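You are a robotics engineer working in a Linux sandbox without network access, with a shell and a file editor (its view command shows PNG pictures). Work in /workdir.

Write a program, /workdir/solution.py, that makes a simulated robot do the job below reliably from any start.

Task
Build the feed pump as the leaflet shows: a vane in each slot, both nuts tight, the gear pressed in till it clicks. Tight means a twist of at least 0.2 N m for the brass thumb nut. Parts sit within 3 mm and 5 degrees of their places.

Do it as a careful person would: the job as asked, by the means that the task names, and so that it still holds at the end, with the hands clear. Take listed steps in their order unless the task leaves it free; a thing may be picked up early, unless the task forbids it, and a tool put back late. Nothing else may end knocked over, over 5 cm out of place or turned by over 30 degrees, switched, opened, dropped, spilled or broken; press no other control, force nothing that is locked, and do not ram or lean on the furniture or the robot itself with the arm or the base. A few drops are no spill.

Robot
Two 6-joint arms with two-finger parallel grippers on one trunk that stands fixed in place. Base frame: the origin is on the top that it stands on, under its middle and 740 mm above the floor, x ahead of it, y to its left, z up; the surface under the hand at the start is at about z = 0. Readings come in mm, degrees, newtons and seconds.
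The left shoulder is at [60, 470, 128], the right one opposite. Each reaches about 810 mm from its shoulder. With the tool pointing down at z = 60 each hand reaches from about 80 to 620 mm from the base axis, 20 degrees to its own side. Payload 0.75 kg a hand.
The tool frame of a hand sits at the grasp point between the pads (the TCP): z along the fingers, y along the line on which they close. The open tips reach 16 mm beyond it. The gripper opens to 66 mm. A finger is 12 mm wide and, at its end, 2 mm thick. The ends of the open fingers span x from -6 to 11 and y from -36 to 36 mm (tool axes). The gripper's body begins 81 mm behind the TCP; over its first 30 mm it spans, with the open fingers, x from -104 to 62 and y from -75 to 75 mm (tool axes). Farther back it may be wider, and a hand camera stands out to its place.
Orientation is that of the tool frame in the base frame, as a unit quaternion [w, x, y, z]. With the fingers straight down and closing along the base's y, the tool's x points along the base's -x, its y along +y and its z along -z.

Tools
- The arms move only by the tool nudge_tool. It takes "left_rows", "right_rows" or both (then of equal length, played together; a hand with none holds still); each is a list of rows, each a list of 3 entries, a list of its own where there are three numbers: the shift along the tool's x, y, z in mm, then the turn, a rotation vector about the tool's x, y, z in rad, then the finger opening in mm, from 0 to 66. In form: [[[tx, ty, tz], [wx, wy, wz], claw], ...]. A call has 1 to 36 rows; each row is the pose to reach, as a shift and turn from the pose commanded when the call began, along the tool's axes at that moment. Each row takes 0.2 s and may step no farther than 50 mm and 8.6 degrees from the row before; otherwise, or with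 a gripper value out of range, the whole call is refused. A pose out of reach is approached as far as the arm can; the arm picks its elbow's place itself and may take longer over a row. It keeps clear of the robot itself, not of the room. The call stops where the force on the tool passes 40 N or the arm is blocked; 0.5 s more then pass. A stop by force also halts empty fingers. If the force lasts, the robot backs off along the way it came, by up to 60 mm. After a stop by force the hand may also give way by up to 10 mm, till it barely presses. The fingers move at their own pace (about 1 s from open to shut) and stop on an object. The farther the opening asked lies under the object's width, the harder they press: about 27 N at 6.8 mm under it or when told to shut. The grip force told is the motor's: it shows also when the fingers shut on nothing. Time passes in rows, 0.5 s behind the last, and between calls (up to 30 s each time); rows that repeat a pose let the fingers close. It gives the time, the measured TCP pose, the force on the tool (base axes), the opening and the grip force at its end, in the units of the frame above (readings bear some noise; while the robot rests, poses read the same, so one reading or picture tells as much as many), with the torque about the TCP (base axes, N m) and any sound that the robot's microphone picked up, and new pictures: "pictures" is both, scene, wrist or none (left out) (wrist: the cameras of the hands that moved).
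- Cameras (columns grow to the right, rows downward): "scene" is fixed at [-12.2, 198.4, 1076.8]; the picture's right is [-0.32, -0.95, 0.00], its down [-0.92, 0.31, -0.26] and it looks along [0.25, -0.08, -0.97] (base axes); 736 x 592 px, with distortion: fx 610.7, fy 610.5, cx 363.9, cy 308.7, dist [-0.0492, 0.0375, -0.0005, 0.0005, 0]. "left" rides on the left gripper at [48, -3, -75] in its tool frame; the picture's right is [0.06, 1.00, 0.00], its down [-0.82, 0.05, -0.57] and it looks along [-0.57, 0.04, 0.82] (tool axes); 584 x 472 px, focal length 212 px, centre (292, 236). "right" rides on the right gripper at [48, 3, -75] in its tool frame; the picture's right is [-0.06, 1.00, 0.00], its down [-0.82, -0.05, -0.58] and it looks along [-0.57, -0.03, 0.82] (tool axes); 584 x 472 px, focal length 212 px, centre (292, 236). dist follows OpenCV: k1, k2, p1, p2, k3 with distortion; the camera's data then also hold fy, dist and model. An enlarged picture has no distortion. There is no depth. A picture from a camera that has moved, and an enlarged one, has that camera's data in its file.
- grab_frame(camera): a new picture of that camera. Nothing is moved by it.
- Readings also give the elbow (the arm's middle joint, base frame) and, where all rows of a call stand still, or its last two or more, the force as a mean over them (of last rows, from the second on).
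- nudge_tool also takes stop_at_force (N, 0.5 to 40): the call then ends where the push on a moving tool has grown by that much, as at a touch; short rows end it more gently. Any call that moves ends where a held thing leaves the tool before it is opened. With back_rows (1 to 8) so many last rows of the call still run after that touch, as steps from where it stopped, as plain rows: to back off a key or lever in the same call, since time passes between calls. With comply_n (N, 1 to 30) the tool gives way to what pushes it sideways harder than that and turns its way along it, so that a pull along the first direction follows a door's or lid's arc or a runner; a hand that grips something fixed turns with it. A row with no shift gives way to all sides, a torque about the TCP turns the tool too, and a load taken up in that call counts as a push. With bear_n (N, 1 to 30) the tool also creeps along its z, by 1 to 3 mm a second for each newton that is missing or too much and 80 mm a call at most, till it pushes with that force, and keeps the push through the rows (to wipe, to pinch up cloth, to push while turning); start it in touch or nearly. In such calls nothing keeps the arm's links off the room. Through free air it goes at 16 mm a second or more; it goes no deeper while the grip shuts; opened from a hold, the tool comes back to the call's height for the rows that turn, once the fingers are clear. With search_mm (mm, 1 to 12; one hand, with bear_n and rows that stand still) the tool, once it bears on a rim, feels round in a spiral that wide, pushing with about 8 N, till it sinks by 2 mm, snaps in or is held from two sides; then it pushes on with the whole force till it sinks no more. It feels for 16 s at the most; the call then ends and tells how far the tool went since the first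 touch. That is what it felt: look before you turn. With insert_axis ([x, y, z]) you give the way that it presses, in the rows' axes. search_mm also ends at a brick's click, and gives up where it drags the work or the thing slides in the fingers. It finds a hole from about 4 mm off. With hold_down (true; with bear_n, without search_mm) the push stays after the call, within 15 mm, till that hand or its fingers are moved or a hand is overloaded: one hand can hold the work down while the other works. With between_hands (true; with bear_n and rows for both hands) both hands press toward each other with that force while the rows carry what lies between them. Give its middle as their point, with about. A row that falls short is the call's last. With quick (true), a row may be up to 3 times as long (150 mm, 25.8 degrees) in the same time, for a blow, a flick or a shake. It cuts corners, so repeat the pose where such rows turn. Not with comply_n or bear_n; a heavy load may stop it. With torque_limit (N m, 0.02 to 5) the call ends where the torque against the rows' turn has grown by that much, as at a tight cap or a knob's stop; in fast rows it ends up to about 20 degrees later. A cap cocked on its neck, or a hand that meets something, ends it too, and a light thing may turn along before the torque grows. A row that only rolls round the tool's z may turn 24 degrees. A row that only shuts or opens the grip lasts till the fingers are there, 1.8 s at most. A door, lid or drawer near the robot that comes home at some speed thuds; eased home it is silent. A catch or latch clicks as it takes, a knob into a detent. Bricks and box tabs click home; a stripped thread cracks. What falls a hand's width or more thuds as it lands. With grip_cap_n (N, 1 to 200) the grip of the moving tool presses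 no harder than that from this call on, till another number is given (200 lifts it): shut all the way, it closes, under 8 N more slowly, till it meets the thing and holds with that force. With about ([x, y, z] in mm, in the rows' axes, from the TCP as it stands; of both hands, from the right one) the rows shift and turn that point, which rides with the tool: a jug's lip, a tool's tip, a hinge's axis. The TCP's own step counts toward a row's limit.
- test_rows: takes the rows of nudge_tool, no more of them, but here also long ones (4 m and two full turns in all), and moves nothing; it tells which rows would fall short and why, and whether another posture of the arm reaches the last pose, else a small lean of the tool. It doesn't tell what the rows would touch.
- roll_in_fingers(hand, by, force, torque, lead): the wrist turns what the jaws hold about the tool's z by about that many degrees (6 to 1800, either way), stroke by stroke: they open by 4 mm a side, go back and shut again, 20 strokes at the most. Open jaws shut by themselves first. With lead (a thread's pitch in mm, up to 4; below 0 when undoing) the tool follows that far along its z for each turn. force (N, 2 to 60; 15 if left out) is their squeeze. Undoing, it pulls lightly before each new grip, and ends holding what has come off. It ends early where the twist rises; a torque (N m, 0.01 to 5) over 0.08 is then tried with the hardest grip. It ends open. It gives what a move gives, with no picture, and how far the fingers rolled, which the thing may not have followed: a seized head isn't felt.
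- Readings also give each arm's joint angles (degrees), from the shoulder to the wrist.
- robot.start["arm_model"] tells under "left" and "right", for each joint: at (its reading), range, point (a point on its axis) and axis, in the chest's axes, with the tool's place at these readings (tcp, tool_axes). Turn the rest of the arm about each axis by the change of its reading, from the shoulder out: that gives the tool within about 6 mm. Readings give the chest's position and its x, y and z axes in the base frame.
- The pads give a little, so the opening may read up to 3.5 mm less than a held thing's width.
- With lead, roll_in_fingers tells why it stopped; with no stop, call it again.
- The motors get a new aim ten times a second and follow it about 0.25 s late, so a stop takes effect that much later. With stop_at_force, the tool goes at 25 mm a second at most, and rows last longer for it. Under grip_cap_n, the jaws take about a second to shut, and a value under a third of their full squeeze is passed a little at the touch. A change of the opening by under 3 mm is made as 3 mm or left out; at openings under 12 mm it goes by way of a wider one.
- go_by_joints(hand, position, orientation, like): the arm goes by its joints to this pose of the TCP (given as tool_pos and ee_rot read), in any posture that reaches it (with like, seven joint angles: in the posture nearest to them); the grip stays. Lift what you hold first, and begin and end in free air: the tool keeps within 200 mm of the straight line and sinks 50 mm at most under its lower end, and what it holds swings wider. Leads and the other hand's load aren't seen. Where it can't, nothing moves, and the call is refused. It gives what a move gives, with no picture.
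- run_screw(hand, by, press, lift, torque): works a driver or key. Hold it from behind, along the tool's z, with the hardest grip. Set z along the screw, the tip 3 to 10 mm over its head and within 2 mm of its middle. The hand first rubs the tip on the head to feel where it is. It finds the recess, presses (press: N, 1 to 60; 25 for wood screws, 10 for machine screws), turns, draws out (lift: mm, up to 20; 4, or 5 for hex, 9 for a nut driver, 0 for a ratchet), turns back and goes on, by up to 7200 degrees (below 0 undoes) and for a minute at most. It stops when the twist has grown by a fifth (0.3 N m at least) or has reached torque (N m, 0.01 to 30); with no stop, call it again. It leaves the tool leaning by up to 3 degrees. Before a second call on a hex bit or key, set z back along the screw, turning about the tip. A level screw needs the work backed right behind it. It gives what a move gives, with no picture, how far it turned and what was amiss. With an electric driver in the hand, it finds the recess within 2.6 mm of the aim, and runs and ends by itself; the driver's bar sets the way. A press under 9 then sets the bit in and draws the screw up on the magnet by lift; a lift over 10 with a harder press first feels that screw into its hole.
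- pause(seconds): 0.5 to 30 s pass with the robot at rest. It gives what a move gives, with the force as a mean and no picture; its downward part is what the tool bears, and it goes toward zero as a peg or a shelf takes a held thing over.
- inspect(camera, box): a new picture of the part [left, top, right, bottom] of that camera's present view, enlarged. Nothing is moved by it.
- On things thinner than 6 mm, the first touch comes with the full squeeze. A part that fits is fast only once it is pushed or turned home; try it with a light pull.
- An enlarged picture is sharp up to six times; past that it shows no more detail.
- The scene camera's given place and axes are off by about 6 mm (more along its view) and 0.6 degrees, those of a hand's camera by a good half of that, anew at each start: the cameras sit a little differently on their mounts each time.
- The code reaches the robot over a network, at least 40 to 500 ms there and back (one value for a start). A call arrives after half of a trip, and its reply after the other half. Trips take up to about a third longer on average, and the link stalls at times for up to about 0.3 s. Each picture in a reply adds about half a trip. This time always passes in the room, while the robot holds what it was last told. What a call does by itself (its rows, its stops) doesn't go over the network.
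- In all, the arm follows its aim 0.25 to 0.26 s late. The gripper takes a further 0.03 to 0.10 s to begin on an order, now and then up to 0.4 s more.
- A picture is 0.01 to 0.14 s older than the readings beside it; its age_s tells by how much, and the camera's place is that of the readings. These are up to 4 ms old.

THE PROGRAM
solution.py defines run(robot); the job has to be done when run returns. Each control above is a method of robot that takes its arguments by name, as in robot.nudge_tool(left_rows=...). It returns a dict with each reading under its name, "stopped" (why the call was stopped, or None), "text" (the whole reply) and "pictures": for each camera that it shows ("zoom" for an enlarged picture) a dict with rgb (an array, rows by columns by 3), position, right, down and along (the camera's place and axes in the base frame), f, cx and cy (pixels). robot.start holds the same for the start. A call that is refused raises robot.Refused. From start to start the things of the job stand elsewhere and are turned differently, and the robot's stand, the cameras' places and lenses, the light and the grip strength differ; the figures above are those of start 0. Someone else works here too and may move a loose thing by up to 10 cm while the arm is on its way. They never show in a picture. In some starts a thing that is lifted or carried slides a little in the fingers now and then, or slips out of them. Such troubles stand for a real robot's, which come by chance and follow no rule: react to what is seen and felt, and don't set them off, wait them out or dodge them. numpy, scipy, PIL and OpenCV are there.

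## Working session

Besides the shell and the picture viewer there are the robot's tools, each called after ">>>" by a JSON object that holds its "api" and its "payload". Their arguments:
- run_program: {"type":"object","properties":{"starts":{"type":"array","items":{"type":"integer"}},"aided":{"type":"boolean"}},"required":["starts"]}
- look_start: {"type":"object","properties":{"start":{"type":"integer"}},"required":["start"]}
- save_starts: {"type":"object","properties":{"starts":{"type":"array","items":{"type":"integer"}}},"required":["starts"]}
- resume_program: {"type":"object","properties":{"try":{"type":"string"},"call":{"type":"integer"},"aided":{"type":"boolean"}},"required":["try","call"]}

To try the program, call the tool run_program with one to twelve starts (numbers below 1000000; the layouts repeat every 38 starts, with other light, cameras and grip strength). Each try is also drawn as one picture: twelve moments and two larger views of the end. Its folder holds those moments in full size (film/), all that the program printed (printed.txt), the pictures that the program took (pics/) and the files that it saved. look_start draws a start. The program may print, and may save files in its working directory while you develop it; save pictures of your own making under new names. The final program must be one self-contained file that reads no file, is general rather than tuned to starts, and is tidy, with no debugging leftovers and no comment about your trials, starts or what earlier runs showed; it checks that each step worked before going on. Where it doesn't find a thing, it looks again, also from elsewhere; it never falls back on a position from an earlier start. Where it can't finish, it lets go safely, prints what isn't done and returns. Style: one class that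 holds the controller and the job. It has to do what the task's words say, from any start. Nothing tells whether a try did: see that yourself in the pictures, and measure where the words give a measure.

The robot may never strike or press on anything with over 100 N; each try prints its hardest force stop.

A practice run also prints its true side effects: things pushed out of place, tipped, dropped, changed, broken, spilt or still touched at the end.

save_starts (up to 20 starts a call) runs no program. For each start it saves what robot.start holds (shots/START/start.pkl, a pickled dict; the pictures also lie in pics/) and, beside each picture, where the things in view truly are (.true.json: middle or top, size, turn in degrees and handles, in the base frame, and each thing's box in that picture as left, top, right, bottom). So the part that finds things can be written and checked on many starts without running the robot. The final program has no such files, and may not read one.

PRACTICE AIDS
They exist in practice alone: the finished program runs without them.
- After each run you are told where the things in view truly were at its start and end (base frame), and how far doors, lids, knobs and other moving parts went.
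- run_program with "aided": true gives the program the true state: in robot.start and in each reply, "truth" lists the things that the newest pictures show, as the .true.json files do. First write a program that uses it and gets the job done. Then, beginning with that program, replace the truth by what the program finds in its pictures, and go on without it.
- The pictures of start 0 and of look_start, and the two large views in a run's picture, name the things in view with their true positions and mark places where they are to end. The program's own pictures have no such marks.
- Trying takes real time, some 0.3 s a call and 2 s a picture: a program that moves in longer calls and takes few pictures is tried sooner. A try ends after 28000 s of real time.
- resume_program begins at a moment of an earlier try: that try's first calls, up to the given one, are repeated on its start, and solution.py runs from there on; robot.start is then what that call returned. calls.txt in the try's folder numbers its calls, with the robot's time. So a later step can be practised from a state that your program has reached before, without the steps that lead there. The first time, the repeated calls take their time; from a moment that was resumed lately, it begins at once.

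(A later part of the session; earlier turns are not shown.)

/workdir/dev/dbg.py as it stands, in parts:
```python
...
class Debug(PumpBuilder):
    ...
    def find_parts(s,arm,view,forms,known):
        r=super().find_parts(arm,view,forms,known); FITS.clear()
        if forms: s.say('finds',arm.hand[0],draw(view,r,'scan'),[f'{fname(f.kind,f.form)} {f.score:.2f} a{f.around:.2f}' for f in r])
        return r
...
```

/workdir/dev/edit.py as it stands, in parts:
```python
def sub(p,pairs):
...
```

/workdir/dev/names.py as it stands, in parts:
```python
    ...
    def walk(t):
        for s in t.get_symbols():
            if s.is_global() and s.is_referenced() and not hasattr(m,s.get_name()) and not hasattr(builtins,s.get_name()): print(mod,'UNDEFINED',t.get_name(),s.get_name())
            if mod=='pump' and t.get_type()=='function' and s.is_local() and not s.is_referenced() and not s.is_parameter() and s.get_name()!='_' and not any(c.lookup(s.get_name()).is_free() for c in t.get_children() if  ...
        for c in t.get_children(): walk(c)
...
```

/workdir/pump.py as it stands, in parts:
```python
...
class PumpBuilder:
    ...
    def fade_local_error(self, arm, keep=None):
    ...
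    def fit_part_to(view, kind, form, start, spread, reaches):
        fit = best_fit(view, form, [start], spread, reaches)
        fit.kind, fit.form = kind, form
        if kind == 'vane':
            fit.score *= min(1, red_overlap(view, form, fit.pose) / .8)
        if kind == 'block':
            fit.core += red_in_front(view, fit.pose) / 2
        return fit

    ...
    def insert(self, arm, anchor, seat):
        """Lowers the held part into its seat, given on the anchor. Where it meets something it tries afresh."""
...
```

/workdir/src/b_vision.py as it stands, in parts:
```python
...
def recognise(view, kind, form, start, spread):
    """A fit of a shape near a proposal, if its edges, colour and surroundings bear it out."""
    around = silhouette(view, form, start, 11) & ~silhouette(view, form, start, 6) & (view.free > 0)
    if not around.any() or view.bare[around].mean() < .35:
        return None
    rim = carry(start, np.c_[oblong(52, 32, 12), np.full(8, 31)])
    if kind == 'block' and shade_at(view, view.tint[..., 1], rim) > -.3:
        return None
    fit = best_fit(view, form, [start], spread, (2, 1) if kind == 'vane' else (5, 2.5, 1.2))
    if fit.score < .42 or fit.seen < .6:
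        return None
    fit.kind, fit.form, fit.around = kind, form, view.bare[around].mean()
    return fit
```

```bash
cd /workdir && grep -n "fade_local_error" pump.py dev/*.py | head; python - <<'E'
import ast
src=open('pump.py').read()
t=ast.parse(src)
defs={}
for n in ast.walk(t):
    if isinstance(n,ast.FunctionDef):
        args=[a.arg for a in n.args.args]
        if args and args[0]=='self': args=args[1:]
        nd=len(n.args.defaults)
        defs.setdefault(n.name,(args,nd))
used={k:set() for k in defs}
for n in ast.walk(t):
    if isinstance(n,ast.Call):
        name=n.func.attr if isinstance(n.func,ast.Attribute) else getattr(n.func,'id',None)
        if name in defs:
            a,nd=defs[name]
            if any(isinstance(x,ast.Starred) for x in n.args): used[name]|=set(a)
            used[name]|=set(a[:len(n.args)])|{k.arg for k in n.keywords}
            if any(k.arg is None for k in n.keywords): used[name]|=set(a)
for k,(a,nd) in defs.items():
    un=[x for x in a[len(a)-nd:] if nd and x not in used[k]]
    if un: print(k,un)
import re
for c in re.findall(r'\b[A-Z][A-Z_]{2,}\b',src):
    if len(re.findall(r'\b'+c+r'\b',src))==1: print('once',c)
E
```

```text
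pump.py:1028:    def fade_local_error(self, arm, keep=None):
pump.py:1131:        self.fade_local_error(arm)
pump.py:1242:        self.fade_local_error(arm)
edge_maps ['directions']
fade_local_error ['keep']
once INTER_LINEAR
once INTER_AREA
```

```bash
cd /workdir && python - <<'E'
import sys
sys.path.insert(0,'dev')
from edit import sub
import glob
for f in glob.glob('src/*.py'):
    s=open(f).read()
    if 'def fade_local_error' in s: F=f
sub(F,[("""    def fade_local_error(self, arm, keep=None):
        if keep is None:
            keep = np.exp(""","""    def fade_local_error(self, arm):
        keep = np.exp(""")])
sub('src/b_vision.py',[("    fit.kind, fit.form, fit.around = kind, form, view.bare[around].mean()\n","    fit.kind, fit.form = kind, form\n")])
s=open('dev/dbg.py').read().replace(" a{f.around:.2f}","")
open('dev/dbg.py','w').write(s)
E
bash dev/build.sh; diff pump.py <(cat src_056/[a-z]_*.py); python -c "import pump"; python dev/names.py pump dbg | grep -v -E "top|unused local"; awk 'length>120' pump.py; rm -rf src_final1; cp -r src src_final1; cp pump.py solution.py
```

```text
630c630
<     fit.kind, fit.form = kind, form
---
>     fit.kind, fit.form, fit.around = kind, form, view.bare[around].mean()
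632,633d631
< 
< 
1028,1029c1026,1028
<     def fade_local_error(self, arm):
<         keep = np.exp(-np.sum(((arm.joints - arm.looked_from) / (.5, .5, .5, .5, .5, 1.5)) ** 2) - .002)
---
>     def fade_local_error(self, arm, keep=None):
>         if keep is None:
>             keep = np.exp(-np.sum(((arm.joints - arm.looked_from) / (.5, .5, .5, .5, .5, 1.5)) ** 2) - .002)
```

>>> {"api": "run_program", "payload": {"starts": [253,254,255,256,257,258,259,260,261,262,263,264]}}

```text
start 253: the program ran to its end; ended at 1458 s after 803 calls; force stops 0; side effects: none; picture: runs/057_start253/film.png
truly, at the start (base frame, mm): feed pump block middle [128.0, 239.0, 41.0], turned 171.0 degrees; bronze wear plate middle [412.0, 187.0, 15.0], turned -96.0 degrees; pump liner middle [231.0, 118.0, 10.0], turned 57.0 degrees; pump rotor middle [247.0, -6.0, 20.0], turned -67.0 degrees; pump vane middle [173.0, -8.0, 10.0], turned 144.0 degrees; pump vane middle [251.0, -185.0, 10.0], turned 120.0 degrees; pump vane middle [318.0, -53.0, 10.0], turned -147.0 degrees; pump vane middle [350.0, -1.0, 10.0], turned -164.0 degrees; pump cover middle [181.0, 351.0, 5.0], turned 26.0 degrees; brass thumb nut middle [354.0, -276.0, 8.0], turned -101.0 degrees; brass thumb nut middle [186.0, -187.0, 8.0], turned -154.0 degrees; drive gear middle [422.0, -41.0, 21.0], turned -94.0 degrees; shaft rack middle [370.0, -150.0, 13.0], turned -90.0 degrees; plate rest middle [412.0, 187.0, 6.0], turned -96.0 degrees; vane rack middle [290.0, -150.0, 6.0], turned -90.0 degrees; leaflet middle [597.0, 135.0, 133.0], turned -86.0 degrees
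truly, at the end (base frame, mm): feed pump block middle [128.0, 239.0, 41.0], turned 170.0 degrees; bronze wear plate middle [128.0, 240.0, 35.0], turned 170.0 degrees; pump liner middle [129.0, 239.0, 47.0], turned 170.0 degrees; pump vane middle [146.0, 236.0, 47.0], turned -12.0 degrees; pump vane middle [134.0, 255.0, 47.0], turned 80.0 degrees; pump cover middle [129.0, 239.0, 62.0], turned 170.0 degrees; brass thumb nut middle [92.0, 246.0, 74.0], turned -106.0 degrees; brass thumb nut middle [165.0, 233.0, 74.0], turned -128.0 degrees; drive gear middle [131.0, 239.0, 64.0], turned -70.0 degrees; scrap tray middle [275.0, -565.0, 13.0], turned -90.0 degrees; vane rack middle [290.0, -150.0, 6.0], turned -90.0 degrees; shaft rack middle [370.0, -150.0, 13.0], turned -90.0 degrees; leaflet middle [569.0, -750.0, 133.0], turned -90.0 degrees
Setback: the cover is not where it was
The pump is built.

start 254: the program ran to its end; ended at 1425 s after 831 calls; force stops 0; side effects: none; picture: runs/057_start254/film.png
truly, at the start (base frame, mm): feed pump block middle [192.0, 148.0, 41.0], turned 32.0 degrees; bronze wear plate middle [414.0, 344.0, 15.0], turned -79.0 degrees; pump liner middle [305.0, 303.0, 10.0], turned 117.0 degrees; pump rotor middle [422.0, 144.0, 20.0], turned 94.0 degrees; pump vane middle [285.0, -162.0, 10.0], turned -176.0 degrees; pump vane middle [443.0, -154.0, 10.0], turned 153.0 degrees; pump vane middle [224.0, 32.0, 10.0], turned -94.0 degrees; pump vane middle [199.0, -105.0, 10.0], turned -122.0 degrees; pump cover middle [117.0, 269.0, 5.0], turned -177.0 degrees; brass thumb nut middle [434.0, -65.0, 8.0], turned -136.0 degrees; brass thumb nut middle [350.0, 163.0, 8.0], turned -35.0 degrees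; drive gear middle [114.0, -51.0, 21.0], turned -147.0 degrees; vane rack middle [290.0, -50.0, 6.0], turned -90.0 degrees; shaft rack middle [370.0, -50.0, 13.0], turned -90.0 degrees; plate rest middle [414.0, 344.0, 6.0], turned -79.0 degrees; leaflet middle [609.0, 131.0, 133.0], turned -99.0 degrees
truly, at the end (base frame, mm): feed pump block middle [192.0, 149.0, 41.0], turned 32.0 degrees; bronze wear plate middle [192.0, 149.0, 35.0], turned 32.0 degrees; pump liner middle [193.0, 149.0, 47.0], turned 31.0 degrees; pump rotor middle [189.0, 147.0, 37.0], turned 31.0 degrees; pump cover middle [192.0, 149.0, 62.0], turned 31.0 degrees; brass thumb nut middle [161.0, 129.0, 74.0], turned -67.0 degrees; brass thumb nut middle [224.0, 168.0, 74.0], turned -141.0 degrees; drive gear middle [189.0, 147.0, 64.0], turned -37.0 degrees; sooty nozzle middle [275.0, -650.0, 121.0], turned -90.0 degrees; scrap tray middle [275.0, -465.0, 13.0], turned -90.0 degrees; leaflet middle [569.0, -650.0, 133.0], turned -90.0 degrees; plate rest middle [414.0, 344.0, 6.0], turned -79.0 degrees; new nozzle middle [275.0, -800.0, 27.0], turned -90.0 degrees
Setback: the gear is not where it was
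The pump is built.

start 255: the program ran to its end; ended at 1358 s after 773 calls; force stops 0; side effects: none; picture: runs/057_start255/film.png
truly, at the start (base frame, mm): feed pump block middle [163.0, 43.0, 41.0], turned 73.0 degrees; bronze wear plate middle [306.0, 266.0, 15.0], turned -128.0 degrees; pump liner middle [165.0, 217.0, 10.0], turned 16.0 degrees; pump rotor middle [122.0, -175.0, 20.0], turned -45.0 degrees; pump vane middle [83.0, -44.0, 10.0], turned 129.0 degrees; pump vane middle [419.0, -70.0, 10.0], turned -7.0 degrees; pump vane middle [182.0, -141.0, 10.0], turned -76.0 degrees; pump vane middle [288.0, -11.0, 10.0], turned -146.0 degrees; pump cover middle [361.0, 83.0, 5.0], turned -19.0 degrees; brass thumb nut middle [480.0, 95.0, 8.0], turned 173.0 degrees; brass thumb nut middle [304.0, 171.0, 8.0], turned 44.0 degrees; drive gear middle [279.0, 42.0, 21.0], turned -168.0 degrees; shaft rack middle [370.0, -150.0, 13.0], turned -90.0 degrees; vane rack middle [290.0, -150.0, 6.0], turned -90.0 degrees; plate rest middle [306.0, 266.0, 6.0], turned -128.0 degrees; leaflet middle [626.0, 76.0, 133.0], turned -92.0 degrees
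truly, at the end (base frame, mm): feed pump block middle [163.0, 43.0, 41.0], turned 72.0 degrees; bronze wear plate middle [163.0, 42.0, 35.0], turned 72.0 degrees; pump liner middle [164.0, 42.0, 47.0], turned -108.0 degrees; pump vane middle [176.0, 36.0, 47.0], turned 161.0 degrees; pump vane middle [148.0, 45.0, 47.0], turned -18.0 degrees; pump cover middle [163.0, 42.0, 62.0], turned 72.0 degrees; brass thumb nut middle [174.0, 78.0, 74.0], turned -141.0 degrees; brass thumb nut middle [152.0, 8.0, 74.0], turned -19.0 degrees; drive gear middle [162.0, 40.0, 64.0], turned 176.0 degrees; scrap tray middle [275.0, -565.0, 13.0], turned -90.0 degrees; vane rack middle [290.0, -150.0, 6.0], turned -90.0 degrees; shaft rack middle [370.0, -150.0, 13.0], turned -90.0 degrees; plate rest middle [306.0, 266.0, 6.0], turned -128.0 degrees
The pump is built.

start 256: the program ran to its end; ended at 1471 s after 856 calls; force stops 0; side effects: none; picture: runs/057_start256/film.png
truly, at the start (base frame, mm): feed pump block middle [352.0, 85.0, 41.0], turned 176.0 degrees; bronze wear plate middle [374.0, 332.0, 15.0], turned -77.0 degrees; pump liner middle [151.0, 187.0, 10.0], turned -153.0 degrees; pump rotor middle [219.0, -107.0, 20.0], turned -55.0 degrees; pump vane middle [449.0, -13.0, 10.0], turned 13.0 degrees; pump vane middle [40.0, -68.0, 10.0], turned 128.0 degrees; pump vane middle [306.0, 20.0, 10.0], turned -118.0 degrees; pump vane middle [229.0, -13.0, 10.0], turned 111.0 degrees; pump cover middle [252.0, 422.0, 5.0], turned 134.0 degrees; brass thumb nut middle [90.0, 1.0, 8.0], turned 16.0 degrees; brass thumb nut middle [448.0, -58.0, 8.0], turned 142.0 degrees; drive gear middle [155.0, 101.0, 21.0], turned -103.0 degrees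; shaft rack middle [370.0, -100.0, 13.0], turned -90.0 degrees; vane rack middle [290.0, -100.0, 6.0], turned -90.0 degrees; plate rest middle [374.0, 332.0, 6.0], turned -77.0 degrees; leaflet middle [611.0, 12.0, 133.0], turned -95.0 degrees
truly, at the end (base frame, mm): feed pump block middle [357.0, 83.0, 41.0], turned 172.0 degrees; bronze wear plate middle [356.0, 83.0, 35.0], turned 173.0 degrees; pump liner middle [357.0, 84.0, 47.0], turned -8.0 degrees; pump vane middle [343.0, 85.0, 47.0], turned 173.0 degrees; pump vane middle [357.0, 67.0, 47.0], turned -97.0 degrees; pump cover middle [356.0, 83.0, 62.0], turned 172.0 degrees; brass thumb nut middle [320.0, 88.0, 74.0], turned -169.0 degrees; brass thumb nut middle [393.0, 78.0, 74.0], turned -170.0 degrees; drive gear middle [360.0, 82.0, 64.0], turned -81.0 degrees; scrap tray middle [275.0, -515.0, 13.0], turned -90.0 degrees; sooty nozzle middle [275.0, -700.0, 121.0], turned -90.0 degrees; plate rest middle [374.0, 332.0, 6.0], turned -77.0 degrees; leaflet middle [569.0, -700.0, 133.0], turned -90.0 degrees; vane rack middle [290.0, -100.0, 6.0], turned -90.0 degrees
Setback: stopped in row 5 (left hand): the held thing left the tool; the commanded pose is now the measured one
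The pump is built.

start 257: the program ran to its end; ended at 1193 s after 670 calls; force stops 0; side effects: none; picture: runs/057_start257/film.png
truly, at the start (base frame, mm): feed pump block middle [353.0, 104.0, 41.0], turned -25.0 degrees; bronze wear plate middle [371.0, 278.0, 15.0], turned -121.0 degrees; pump liner middle [381.0, -19.0, 10.0], turned -177.0 degrees; pump rotor middle [161.0, 132.0, 20.0], turned -167.0 degrees; pump vane middle [220.0, -76.0, 10.0], turned 10.0 degrees; pump vane middle [180.0, 71.0, 10.0], turned 102.0 degrees; pump vane middle [178.0, -162.0, 10.0], turned -101.0 degrees; pump vane middle [201.0, 35.0, 10.0], turned -59.0 degrees; pump cover middle [107.0, 229.0, 5.0], turned 4.0 degrees; brass thumb nut middle [163.0, -120.0, 8.0], turned 103.0 degrees; brass thumb nut middle [129.0, -256.0, 8.0], turned -82.0 degrees; drive gear middle [441.0, -168.0, 21.0], turned 63.0 degrees; plate rest middle [371.0, 278.0, 6.0], turned -121.0 degrees; shaft rack middle [370.0, -150.0, 13.0], turned -90.0 degrees; vane rack middle [290.0, -150.0, 6.0], turned -90.0 degrees; leaflet middle [606.0, 137.0, 133.0], turned -103.0 degrees
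truly, at the end (base frame, mm): feed pump block middle [353.0, 105.0, 41.0], turned -25.0 degrees; bronze wear plate middle [353.0, 105.0, 35.0], turned -25.0 degrees; pump liner middle [352.0, 105.0, 47.0], turned 155.0 degrees; pump cover middle [353.0, 105.0, 62.0], turned -25.0 degrees; brass thumb nut middle [319.0, 121.0, 74.0], turned 90.0 degrees; brass thumb nut middle [386.0, 90.0, 74.0], turned -127.0 degrees; drive gear middle [351.0, 106.0, 64.0], turned 121.0 degrees; scrap tray middle [275.0, -565.0, 13.0], turned -90.0 degrees; vane rack middle [290.0, -150.0, 6.0], turned -90.0 degrees; shaft rack middle [370.0, -150.0, 13.0], turned -90.0 degrees; plate rest middle [371.0, 278.0, 6.0], turned -121.0 degrees
The pump is built.

start 258: the program ran to its end; ended at 1065 s after 618 calls; force stops 0; side effects: none; picture: runs/057_start258/film.png
truly, at the start (base frame, mm): feed pump block middle [300.0, 50.0, 41.0], turned -90.0 degrees; bronze wear plate middle [454.0, 262.0, 15.0], turned -103.0 degrees; pump liner middle [287.0, 343.0, 10.0], turned 110.0 degrees; pump rotor middle [121.0, 43.0, 20.0], turned -89.0 degrees; pump vane middle [262.0, 168.0, 10.0], turned -57.0 degrees; pump vane middle [222.0, 85.0, 10.0], turned 169.0 degrees; pump vane middle [122.0, -43.0, 10.0], turned -64.0 degrees; pump vane middle [424.0, 98.0, 10.0], turned -61.0 degrees; pump cover middle [208.0, 197.0, 5.0], turned -88.0 degrees; brass thumb nut middle [160.0, -44.0, 8.0], turned -151.0 degrees; brass thumb nut middle [406.0, -252.0, 8.0], turned -81.0 degrees; drive gear middle [388.0, -19.0, 21.0], turned 2.0 degrees; shaft rack middle [370.0, -150.0, 13.0], turned -90.0 degrees; vane rack middle [290.0, -150.0, 6.0], turned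 -90.0 degrees; plate rest middle [454.0, 262.0, 6.0], turned -103.0 degrees; leaflet middle [594.0, -66.0, 133.0], turned -100.0 degrees
truly, at the end (base frame, mm): feed pump block middle [300.0, 50.0, 41.0], turned -90.0 degrees; bronze wear plate middle [300.0, 50.0, 35.0], turned -90.0 degrees; pump liner middle [300.0, 51.0, 47.0], turned 90.0 degrees; pump vane middle [300.0, 38.0, 47.0], turned -90.0 degrees; pump vane middle [316.0, 52.0, 47.0], turned 180.0 degrees; pump vane middle [300.0, 67.0, 47.0], turned -88.0 degrees; pump cover middle [300.0, 50.0, 62.0], turned -90.0 degrees; brass thumb nut middle [300.0, 13.0, 74.0], turned 149.0 degrees; brass thumb nut middle [300.0, 87.0, 74.0], turned -104.0 degrees; drive gear middle [300.0, 53.0, 64.0], turned 1.0 degrees; scrap tray middle [275.0, -565.0, 13.0], turned -90.0 degrees; vane rack middle [290.0, -150.0, 6.0], turned -90.0 degrees; shaft rack middle [370.0, -150.0, 13.0], turned -90.0 degrees
The pump is built.

start 259: the program ran to its end; ended at 1422 s after 841 calls; force stops 0; side effects: none; picture: runs/057_start259/film.png
truly, at the start (base frame, mm): feed pump block middle [168.0, 292.0, 41.0], turned 163.0 degrees; bronze wear plate middle [342.0, 158.0, 15.0], turned -71.0 degrees; pump liner middle [318.0, 61.0, 10.0], turned 0.0 degrees; pump rotor middle [370.0, -288.0, 20.0], turned -60.0 degrees; pump vane middle [422.0, 97.0, 10.0], turned -76.0 degrees; pump vane middle [248.0, -142.0, 10.0], turned 20.0 degrees; pump vane middle [220.0, 13.0, 10.0], turned 149.0 degrees; pump vane middle [194.0, -122.0, 10.0], turned -22.0 degrees; pump cover middle [186.0, 136.0, 5.0], turned -69.0 degrees; brass thumb nut middle [152.0, -291.0, 8.0], turned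 122.0 degrees; brass thumb nut middle [301.0, -279.0, 8.0], turned 177.0 degrees; drive gear middle [111.0, 0.0, 21.0], turned -44.0 degrees; shaft rack middle [370.0, -150.0, 13.0], turned -90.0 degrees; vane rack middle [290.0, -150.0, 6.0], turned -90.0 degrees; plate rest middle [342.0, 158.0, 6.0], turned -71.0 degrees; leaflet middle [582.0, 68.0, 133.0], turned -87.0 degrees
truly, at the end (base frame, mm): feed pump block middle [168.0, 292.0, 41.0], turned 163.0 degrees; bronze wear plate middle [168.0, 292.0, 35.0], turned 163.0 degrees; pump liner middle [167.0, 293.0, 47.0], turned -17.0 degrees; pump vane middle [156.0, 296.0, 47.0], turned 163.0 degrees; pump cover middle [168.0, 293.0, 62.0], turned 162.0 degrees; brass thumb nut middle [203.0, 281.0, 74.0], turned 68.0 degrees; brass thumb nut middle [132.0, 303.0, 74.0], turned 179.0 degrees; drive gear middle [171.0, 292.0, 64.0], turned 52.0 degrees; scrap tray middle [275.0, -565.0, 13.0], turned -90.0 degrees; vane rack middle [290.0, -150.0, 6.0], turned -90.0 degrees; shaft rack middle [370.0, -150.0, 13.0], turned -90.0 degrees
Setback: the fingers did not get hold of the vane
Setback: the cover slipped out
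Setback: the nut slipped out
The pump is built.

start 260: the program ran to its end; ended at 1301 s after 727 calls; force stops 0; side effects: none; picture: runs/057_start260/film.png
truly, at the start (base frame, mm): feed pump block middle [91.0, 232.0, 41.0], turned 0.0 degrees; bronze wear plate middle [358.0, 388.0, 15.0], turned -98.0 degrees; pump liner middle [382.0, 220.0, 10.0], turned 89.0 degrees; pump rotor middle [312.0, 75.0, 20.0], turned 167.0 degrees; pump vane middle [204.0, 95.0, 10.0], turned -34.0 degrees; pump vane middle [179.0, -16.0, 10.0], turned -90.0 degrees; pump vane middle [389.0, 18.0, 10.0], turned 105.0 degrees; pump vane middle [332.0, 157.0, 10.0], turned -80.0 degrees; pump cover middle [259.0, 288.0, 5.0], turned -93.0 degrees; brass thumb nut middle [240.0, 162.0, 8.0], turned 34.0 degrees; brass thumb nut middle [417.0, -101.0, 8.0], turned -33.0 degrees; drive gear middle [237.0, -232.0, 21.0], turned 117.0 degrees; leaflet middle [519.0, -650.0, 133.0], turned -90.0 degrees; scrap tray middle [225.0, -465.0, 13.0], turned -90.0 degrees; plate rest middle [358.0, 388.0, 6.0], turned -98.0 degrees; leaflet middle [569.0, 178.0, 133.0], turned -93.0 degrees
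truly, at the end (base frame, mm): feed pump block middle [91.0, 232.0, 41.0], turned -1.0 degrees; bronze wear plate middle [91.0, 232.0, 35.0], turned -1.0 degrees; pump liner middle [90.0, 232.0, 47.0], turned 179.0 degrees; pump rotor middle [88.0, 232.0, 37.0], turned 176.0 degrees; pump vane middle [89.0, 247.0, 47.0], turned -92.0 degrees; pump vane middle [73.0, 233.0, 47.0], turned -3.0 degrees; pump vane middle [103.0, 231.0, 47.0], turned -3.0 degrees; pump cover middle [90.0, 231.0, 62.0], turned -1.0 degrees; brass thumb nut middle [54.0, 233.0, 74.0], turned -26.0 degrees; brass thumb nut middle [128.0, 231.0, 74.0], turned -31.0 degrees; drive gear middle [88.0, 232.0, 64.0], turned -151.0 degrees; sooty nozzle middle [225.0, -650.0, 121.0], turned -90.0 degrees; scrap tray middle [225.0, -465.0, 13.0], turned -90.0 degrees; leaflet middle [519.0, -650.0, 133.0], turned -90.0 degrees; plate rest middle [358.0, 388.0, 6.0], turned -98.0 degrees; new nozzle middle [225.0, -800.0, 27.0], turned -90.0 degrees
The pump is built.

start 261: the program ran to its end; ended at 1256 s after 674 calls; force stops 0; side effects: none; picture: runs/057_start261/film.png
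truly, at the start (base frame, mm): feed pump block middle [264.0, -28.0, 41.0], turned 177.0 degrees; bronze wear plate middle [313.0, 231.0, 15.0], turned -80.0 degrees; pump liner middle [108.0, 283.0, 10.0], turned 161.0 degrees; pump rotor middle [175.0, -143.0, 20.0], turned 18.0 degrees; pump vane middle [165.0, 37.0, 10.0], turned 44.0 degrees; pump vane middle [132.0, -262.0, 10.0], turned 152.0 degrees; pump vane middle [161.0, -287.0, 10.0], turned 2.0 degrees; pump vane middle [281.0, -101.0, 10.0], turned 52.0 degrees; pump cover middle [159.0, 161.0, 5.0], turned -111.0 degrees; brass thumb nut middle [305.0, 49.0, 8.0], turned -94.0 degrees; brass thumb nut middle [282.0, -336.0, 8.0], turned 105.0 degrees; drive gear middle [249.0, 121.0, 21.0], turned -119.0 degrees; leaflet middle [543.0, -25.0, 133.0], turned -95.0 degrees; shaft rack middle [320.0, -200.0, 13.0], turned -90.0 degrees; vane rack middle [240.0, -200.0, 6.0], turned -90.0 degrees; plate rest middle [313.0, 231.0, 6.0], turned -80.0 degrees
truly, at the end (base frame, mm): feed pump block middle [265.0, -28.0, 41.0], turned 177.0 degrees; bronze wear plate middle [264.0, -28.0, 35.0], turned 177.0 degrees; pump liner middle [265.0, -29.0, 47.0], turned -3.0 degrees; pump rotor middle [267.0, -28.0, 37.0], turned -4.0 degrees; pump vane middle [268.0, -13.0, 47.0], turned 86.0 degrees; pump cover middle [264.0, -27.0, 62.0], turned 176.0 degrees; brass thumb nut middle [228.0, -26.0, 74.0], turned -116.0 degrees; brass thumb nut middle [302.0, -30.0, 74.0], turned 84.0 degrees; drive gear middle [267.0, -28.0, 64.0], turned -92.0 degrees; scrap tray middle [225.0, -615.0, 13.0], turned -90.0 degrees; shaft rack middle [320.0, -200.0, 13.0], turned -90.0 degrees; vane rack middle [240.0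, -200.0, 6.0], turned -90.0 degrees
Setback: the cover slipped out
The pump is built.

start 262: the program ran to its end; ended at 1223 s after 659 calls; force stops 0; side effects: none; picture: runs/057_start262/film.png
truly, at the start (base frame, mm): feed pump block middle [404.0, 128.0, 41.0], turned 107.0 degrees; bronze wear plate middle [433.0, 345.0, 15.0], turned -62.0 degrees; pump liner middle [198.0, 191.0, 10.0], turned -76.0 degrees; pump rotor middle [150.0, 79.0, 20.0], turned -148.0 degrees; pump vane middle [447.0, -24.0, 10.0], turned -157.0 degrees; pump vane middle [316.0, 287.0, 10.0], turned -174.0 degrees; pump vane middle [249.0, 23.0, 10.0], turned 132.0 degrees; pump vane middle [63.0, -41.0, 10.0], turned -148.0 degrees; pump cover middle [302.0, 367.0, 5.0], turned 128.0 degrees; brass thumb nut middle [438.0, -100.0, 8.0], turned -75.0 degrees; brass thumb nut middle [292.0, 144.0, 8.0], turned 178.0 degrees; drive gear middle [304.0, 66.0, 21.0], turned 137.0 degrees; shaft rack middle [370.0, -50.0, 13.0], turned -90.0 degrees; vane rack middle [290.0, -50.0, 6.0], turned -90.0 degrees; plate rest middle [433.0, 345.0, 6.0], turned -62.0 degrees; leaflet middle [606.0, 129.0, 133.0], turned -88.0 degrees
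truly, at the end (base frame, mm): feed pump block middle [404.0, 128.0, 41.0], turned 106.0 degrees; bronze wear plate middle [404.0, 127.0, 35.0], turned 106.0 degrees; pump liner middle [404.0, 128.0, 47.0], turned -74.0 degrees; pump vane middle [401.0, 139.0, 47.0], turned 107.0 degrees; pump vane middle [409.0, 111.0, 47.0], turned 107.0 degrees; pump cover middle [405.0, 127.0, 62.0], turned 106.0 degrees; brass thumb nut middle [415.0, 92.0, 74.0], turned -87.0 degrees; brass thumb nut middle [394.0, 163.0, 74.0], turned 171.0 degrees; drive gear middle [405.0, 125.0, 64.0], turned 154.0 degrees; sooty nozzle middle [275.0, -650.0, 121.0], turned -90.0 degrees; scrap tray middle [275.0, -465.0, 13.0], turned -90.0 degrees; leaflet middle [569.0, -650.0, 133.0], turned -90.0 degrees; plate rest middle [433.0, 345.0, 6.0], turned -62.0 degrees; new nozzle middle [275.0, -800.0, 27.0], turned -90.0 degrees
The pump is built.

start 263: the program ran to its end; ended at 1493 s after 852 calls; force stops 0; side effects: none; picture: runs/057_start263/film.png
truly, at the start (base frame, mm): feed pump block middle [319.0, 171.0, 41.0], turned 45.0 degrees; bronze wear plate middle [331.0, 346.0, 15.0], turned -62.0 degrees; pump liner middle [145.0, 252.0, 10.0], turned 78.0 degrees; pump rotor middle [368.0, -185.0, 20.0], turned 178.0 degrees; pump vane middle [117.0, -131.0, 10.0], turned -19.0 degrees; pump vane middle [243.0, 21.0, 10.0], turned -13.0 degrees; pump vane middle [436.0, 99.0, 10.0], turned 93.0 degrees; pump vane middle [326.0, 55.0, 10.0], turned 135.0 degrees; pump cover middle [158.0, 114.0, 5.0], turned 71.0 degrees; brass thumb nut middle [137.0, 22.0, 8.0], turned -45.0 degrees; brass thumb nut middle [428.0, -88.0, 8.0], turned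 115.0 degrees; drive gear middle [240.0, -208.0, 21.0], turned -153.0 degrees; shaft rack middle [370.0, -50.0, 13.0], turned -90.0 degrees; vane rack middle [290.0, -50.0, 6.0], turned -90.0 degrees; plate rest middle [331.0, 346.0, 6.0], turned -62.0 degrees; leaflet middle [569.0, 65.0, 133.0], turned -89.0 degrees
truly, at the end (base frame, mm): feed pump block middle [319.0, 172.0, 41.0], turned 45.0 degrees; bronze wear plate middle [320.0, 172.0, 35.0], turned 45.0 degrees; pump liner middle [320.0, 172.0, 47.0], turned 45.0 degrees; pump vane middle [328.0, 180.0, 47.0], turned 45.0 degrees; pump vane middle [329.0, 158.0, 47.0], turned 136.0 degrees; pump cover middle [320.0, 173.0, 62.0], turned 45.0 degrees; brass thumb nut middle [346.0, 198.0, 74.0], turned -140.0 degrees; brass thumb nut middle [293.0, 146.0, 74.0], turned -9.0 degrees; drive gear middle [317.0, 170.0, 64.0], turned 163.0 degrees; sooty nozzle middle [275.0, -650.0, 121.0], turned -90.0 degrees; scrap tray middle [275.0, -465.0, 13.0], turned -90.0 degrees; plate rest middle [331.0, 346.0, 6.0], turned -62.0 degrees; leaflet middle [569.0, -650.0, 133.0], turned -90.0 degrees; new nozzle middle [275.0, -800.0, 27.0], turned -90.0 degrees
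The pump is built.

start 264: the program ran to its end; ended at 1378 s after 784 calls; force stops 0; side effects: none; picture: runs/057_start264/film.png
truly, at the start (base frame, mm): feed pump block middle [81.0, 139.0, 41.0], turned 93.0 degrees; bronze wear plate middle [323.0, 367.0, 15.0], turned -129.0 degrees; pump liner middle [310.0, 100.0, 10.0], turned -67.0 degrees; pump rotor middle [486.0, -195.0, 20.0], turned -21.0 degrees; pump vane middle [233.0, 75.0, 10.0], turned -161.0 degrees; pump vane middle [366.0, 262.0, 10.0], turned 157.0 degrees; pump vane middle [210.0, 123.0, 10.0], turned 134.0 degrees; pump vane middle [297.0, -143.0, 10.0], turned -121.0 degrees; pump cover middle [122.0, 335.0, 5.0], turned -6.0 degrees; brass thumb nut middle [202.0, -69.0, 8.0], turned 56.0 degrees; brass thumb nut middle [217.0, 215.0, 8.0], turned 148.0 degrees; drive gear middle [141.0, 9.0, 21.0], turned -68.0 degrees; shaft rack middle [370.0, -50.0, 13.0], turned -90.0 degrees; vane rack middle [290.0, -50.0, 6.0], turned -90.0 degrees; plate rest middle [323.0, 367.0, 6.0], turned -129.0 degrees; leaflet middle [609.0, 168.0, 133.0], turned -107.0 degrees
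truly, at the end (base frame, mm): feed pump block middle [81.0, 138.0, 41.0], turned 93.0 degrees; bronze wear plate middle [82.0, 138.0, 35.0], turned 93.0 degrees; pump liner middle [82.0, 138.0, 47.0], turned -87.0 degrees; pump rotor middle [82.0, 135.0, 37.0], turned 3.0 degrees; pump vane middle [97.0, 136.0, 47.0], turned -178.0 degrees; pump vane middle [83.0, 121.0, 47.0], turned 95.0 degrees; pump vane middle [81.0, 150.0, 47.0], turned 92.0 degrees; pump vane middle [67.0, 134.0, 47.0], turned 4.0 degrees; pump cover middle [82.0, 138.0, 62.0], turned 93.0 degrees; brass thumb nut middle [80.0, 175.0, 74.0], turned 9.0 degrees; brass thumb nut middle [83.0, 101.0, 74.0], turned 87.0 degrees; drive gear middle [82.0, 135.0, 64.0], turned -68.0 degrees; sooty nozzle middle [275.0, -650.0, 121.0], turned -90.0 degrees; scrap tray middle [275.0, -465.0, 13.0], turned -90.0 degrees; plate rest middle [323.0, 367.0, 6.0], turned -129.0 degrees; leaflet middle [569.0, -650.0, 133.0], turned -90.0 degrees
Setback: the fingers did not get hold of the cover
Setback: the fingers did not get hold of the cover
Setback: the fingers did not get hold of the cover
Setback: the fingers did not get hold of the cover
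Setback: the fingers did not get hold of the cover
The pump is built.
```

View /workdir/runs/057_start264/film.png

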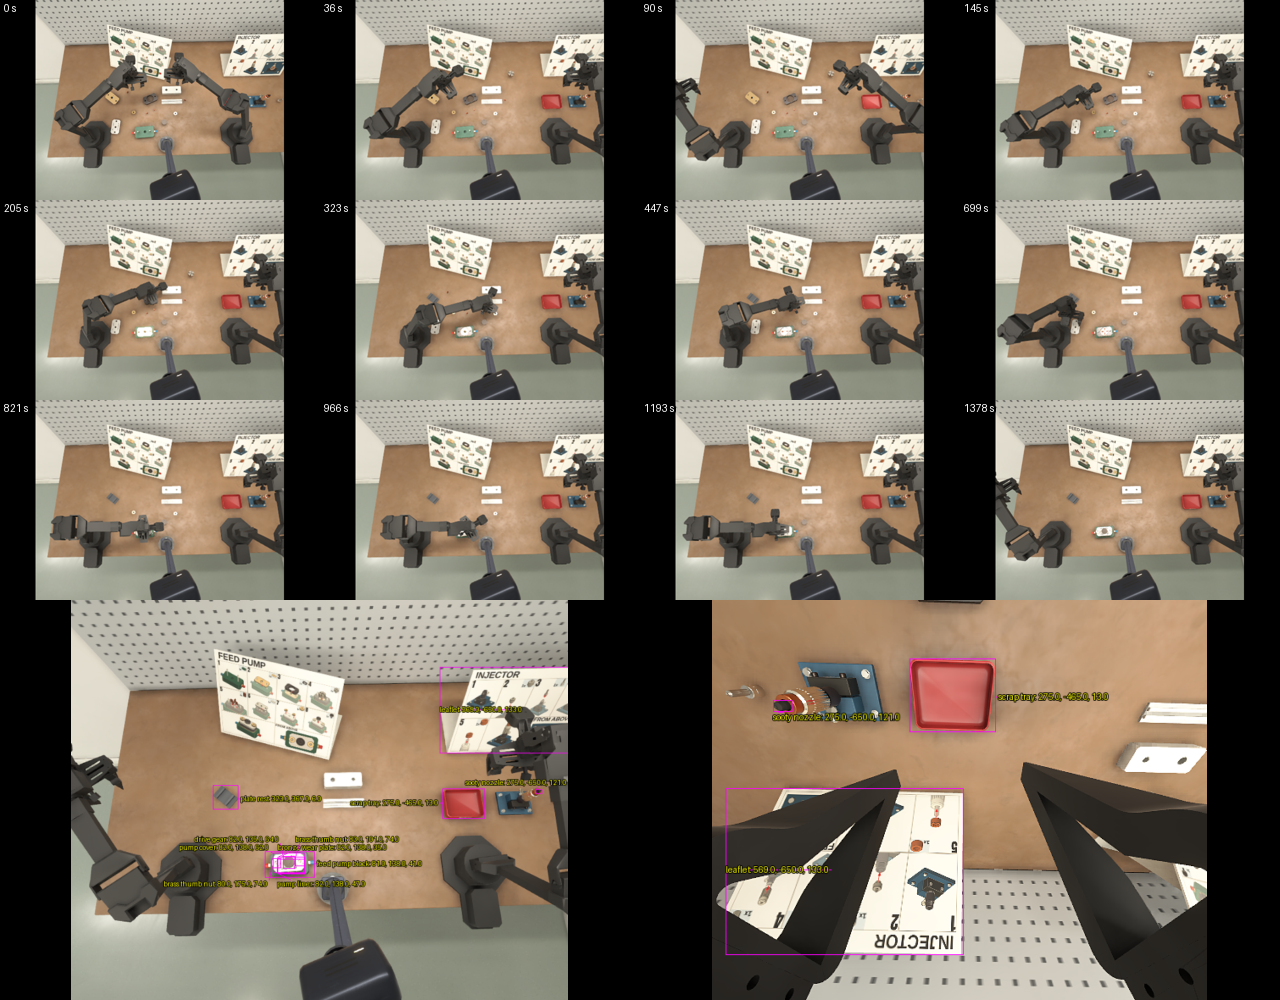

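```bash
cd /workdir && head -c 1200 runs/057_start264/calls.txt; echo; grep -n -i -E "stop|left the tool" runs/057_start264/calls.txt | head -20; echo ---; grep -n -i -E "stopped|left the tool" runs/057_start256/calls.txt | head; cat runs/057_start256/printed.txt
```

```text
1 0.9 s go_by_joints
2 5.7 s nudge_tool
3 6.6 s go_by_joints
4 10.7 s nudge_tool
5 10.9 s inspect
6 11.3 s inspect
7 12.7 s inspect
8 17.1 s nudge_tool
9 17.3 s inspect
10 18.5 s inspect
11 19.5 s inspect
12 20.0 s inspect
13 20.7 s inspect
14 21.1 s inspect
15 25.3 s nudge_tool
16 25.5 s inspect
17 26.6 s inspect
18 29.9 s nudge_tool
19 30.1 s inspect
20 31.1 s inspect
21 32.1 s inspect
22 32.8 s inspect
23 36.2 s nudge_tool
24 36.4 s inspect
25 37.5 s inspect
26 41.1 s nudge_tool
27 41.4 s inspect
28 45.2 s nudge_tool
29 45.4 s inspect
30 48.8 s nudge_tool
31 49.0 s inspect
32 52.8 s nudge_tool
33 53.0 s inspect
34 57.0 s nudge_tool
35 57.3 s inspect
36 58.4 s inspect
37 62.3 s nudge_tool
38 62.5 s inspect
39 63.1 s inspect
40 66.8 s nudge_tool
41 67.1 s inspect
42 68.1 s inspect
43 68.8 s inspect
44 74.8 s nudge_tool
45 77.8 s nudge_tool
46 77.9 s inspect
47 78.4 s inspect
48 82.5 s nudge_tool
49 82.7 s inspect
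50 85.8 s nudge_tool
51 86.0 s inspect
52 89.6 s nudge_tool
53 89.8 s inspect
54 93.3 s nudge_tool
55 93.5 s inspect
56 94.3 s inspect
57 97.3 s nudge_tool
58 97.5 s inspect
59 98.1 s inspect
60 101.7 s nudge_tool
61 102.0 s inspect
62 106.1 s nudge_tool
63 106.4 s inspec
---
Setback: stopped in row 5 (left hand): the held thing left the tool; the commanded pose is now the measured one
The pump is built.
```

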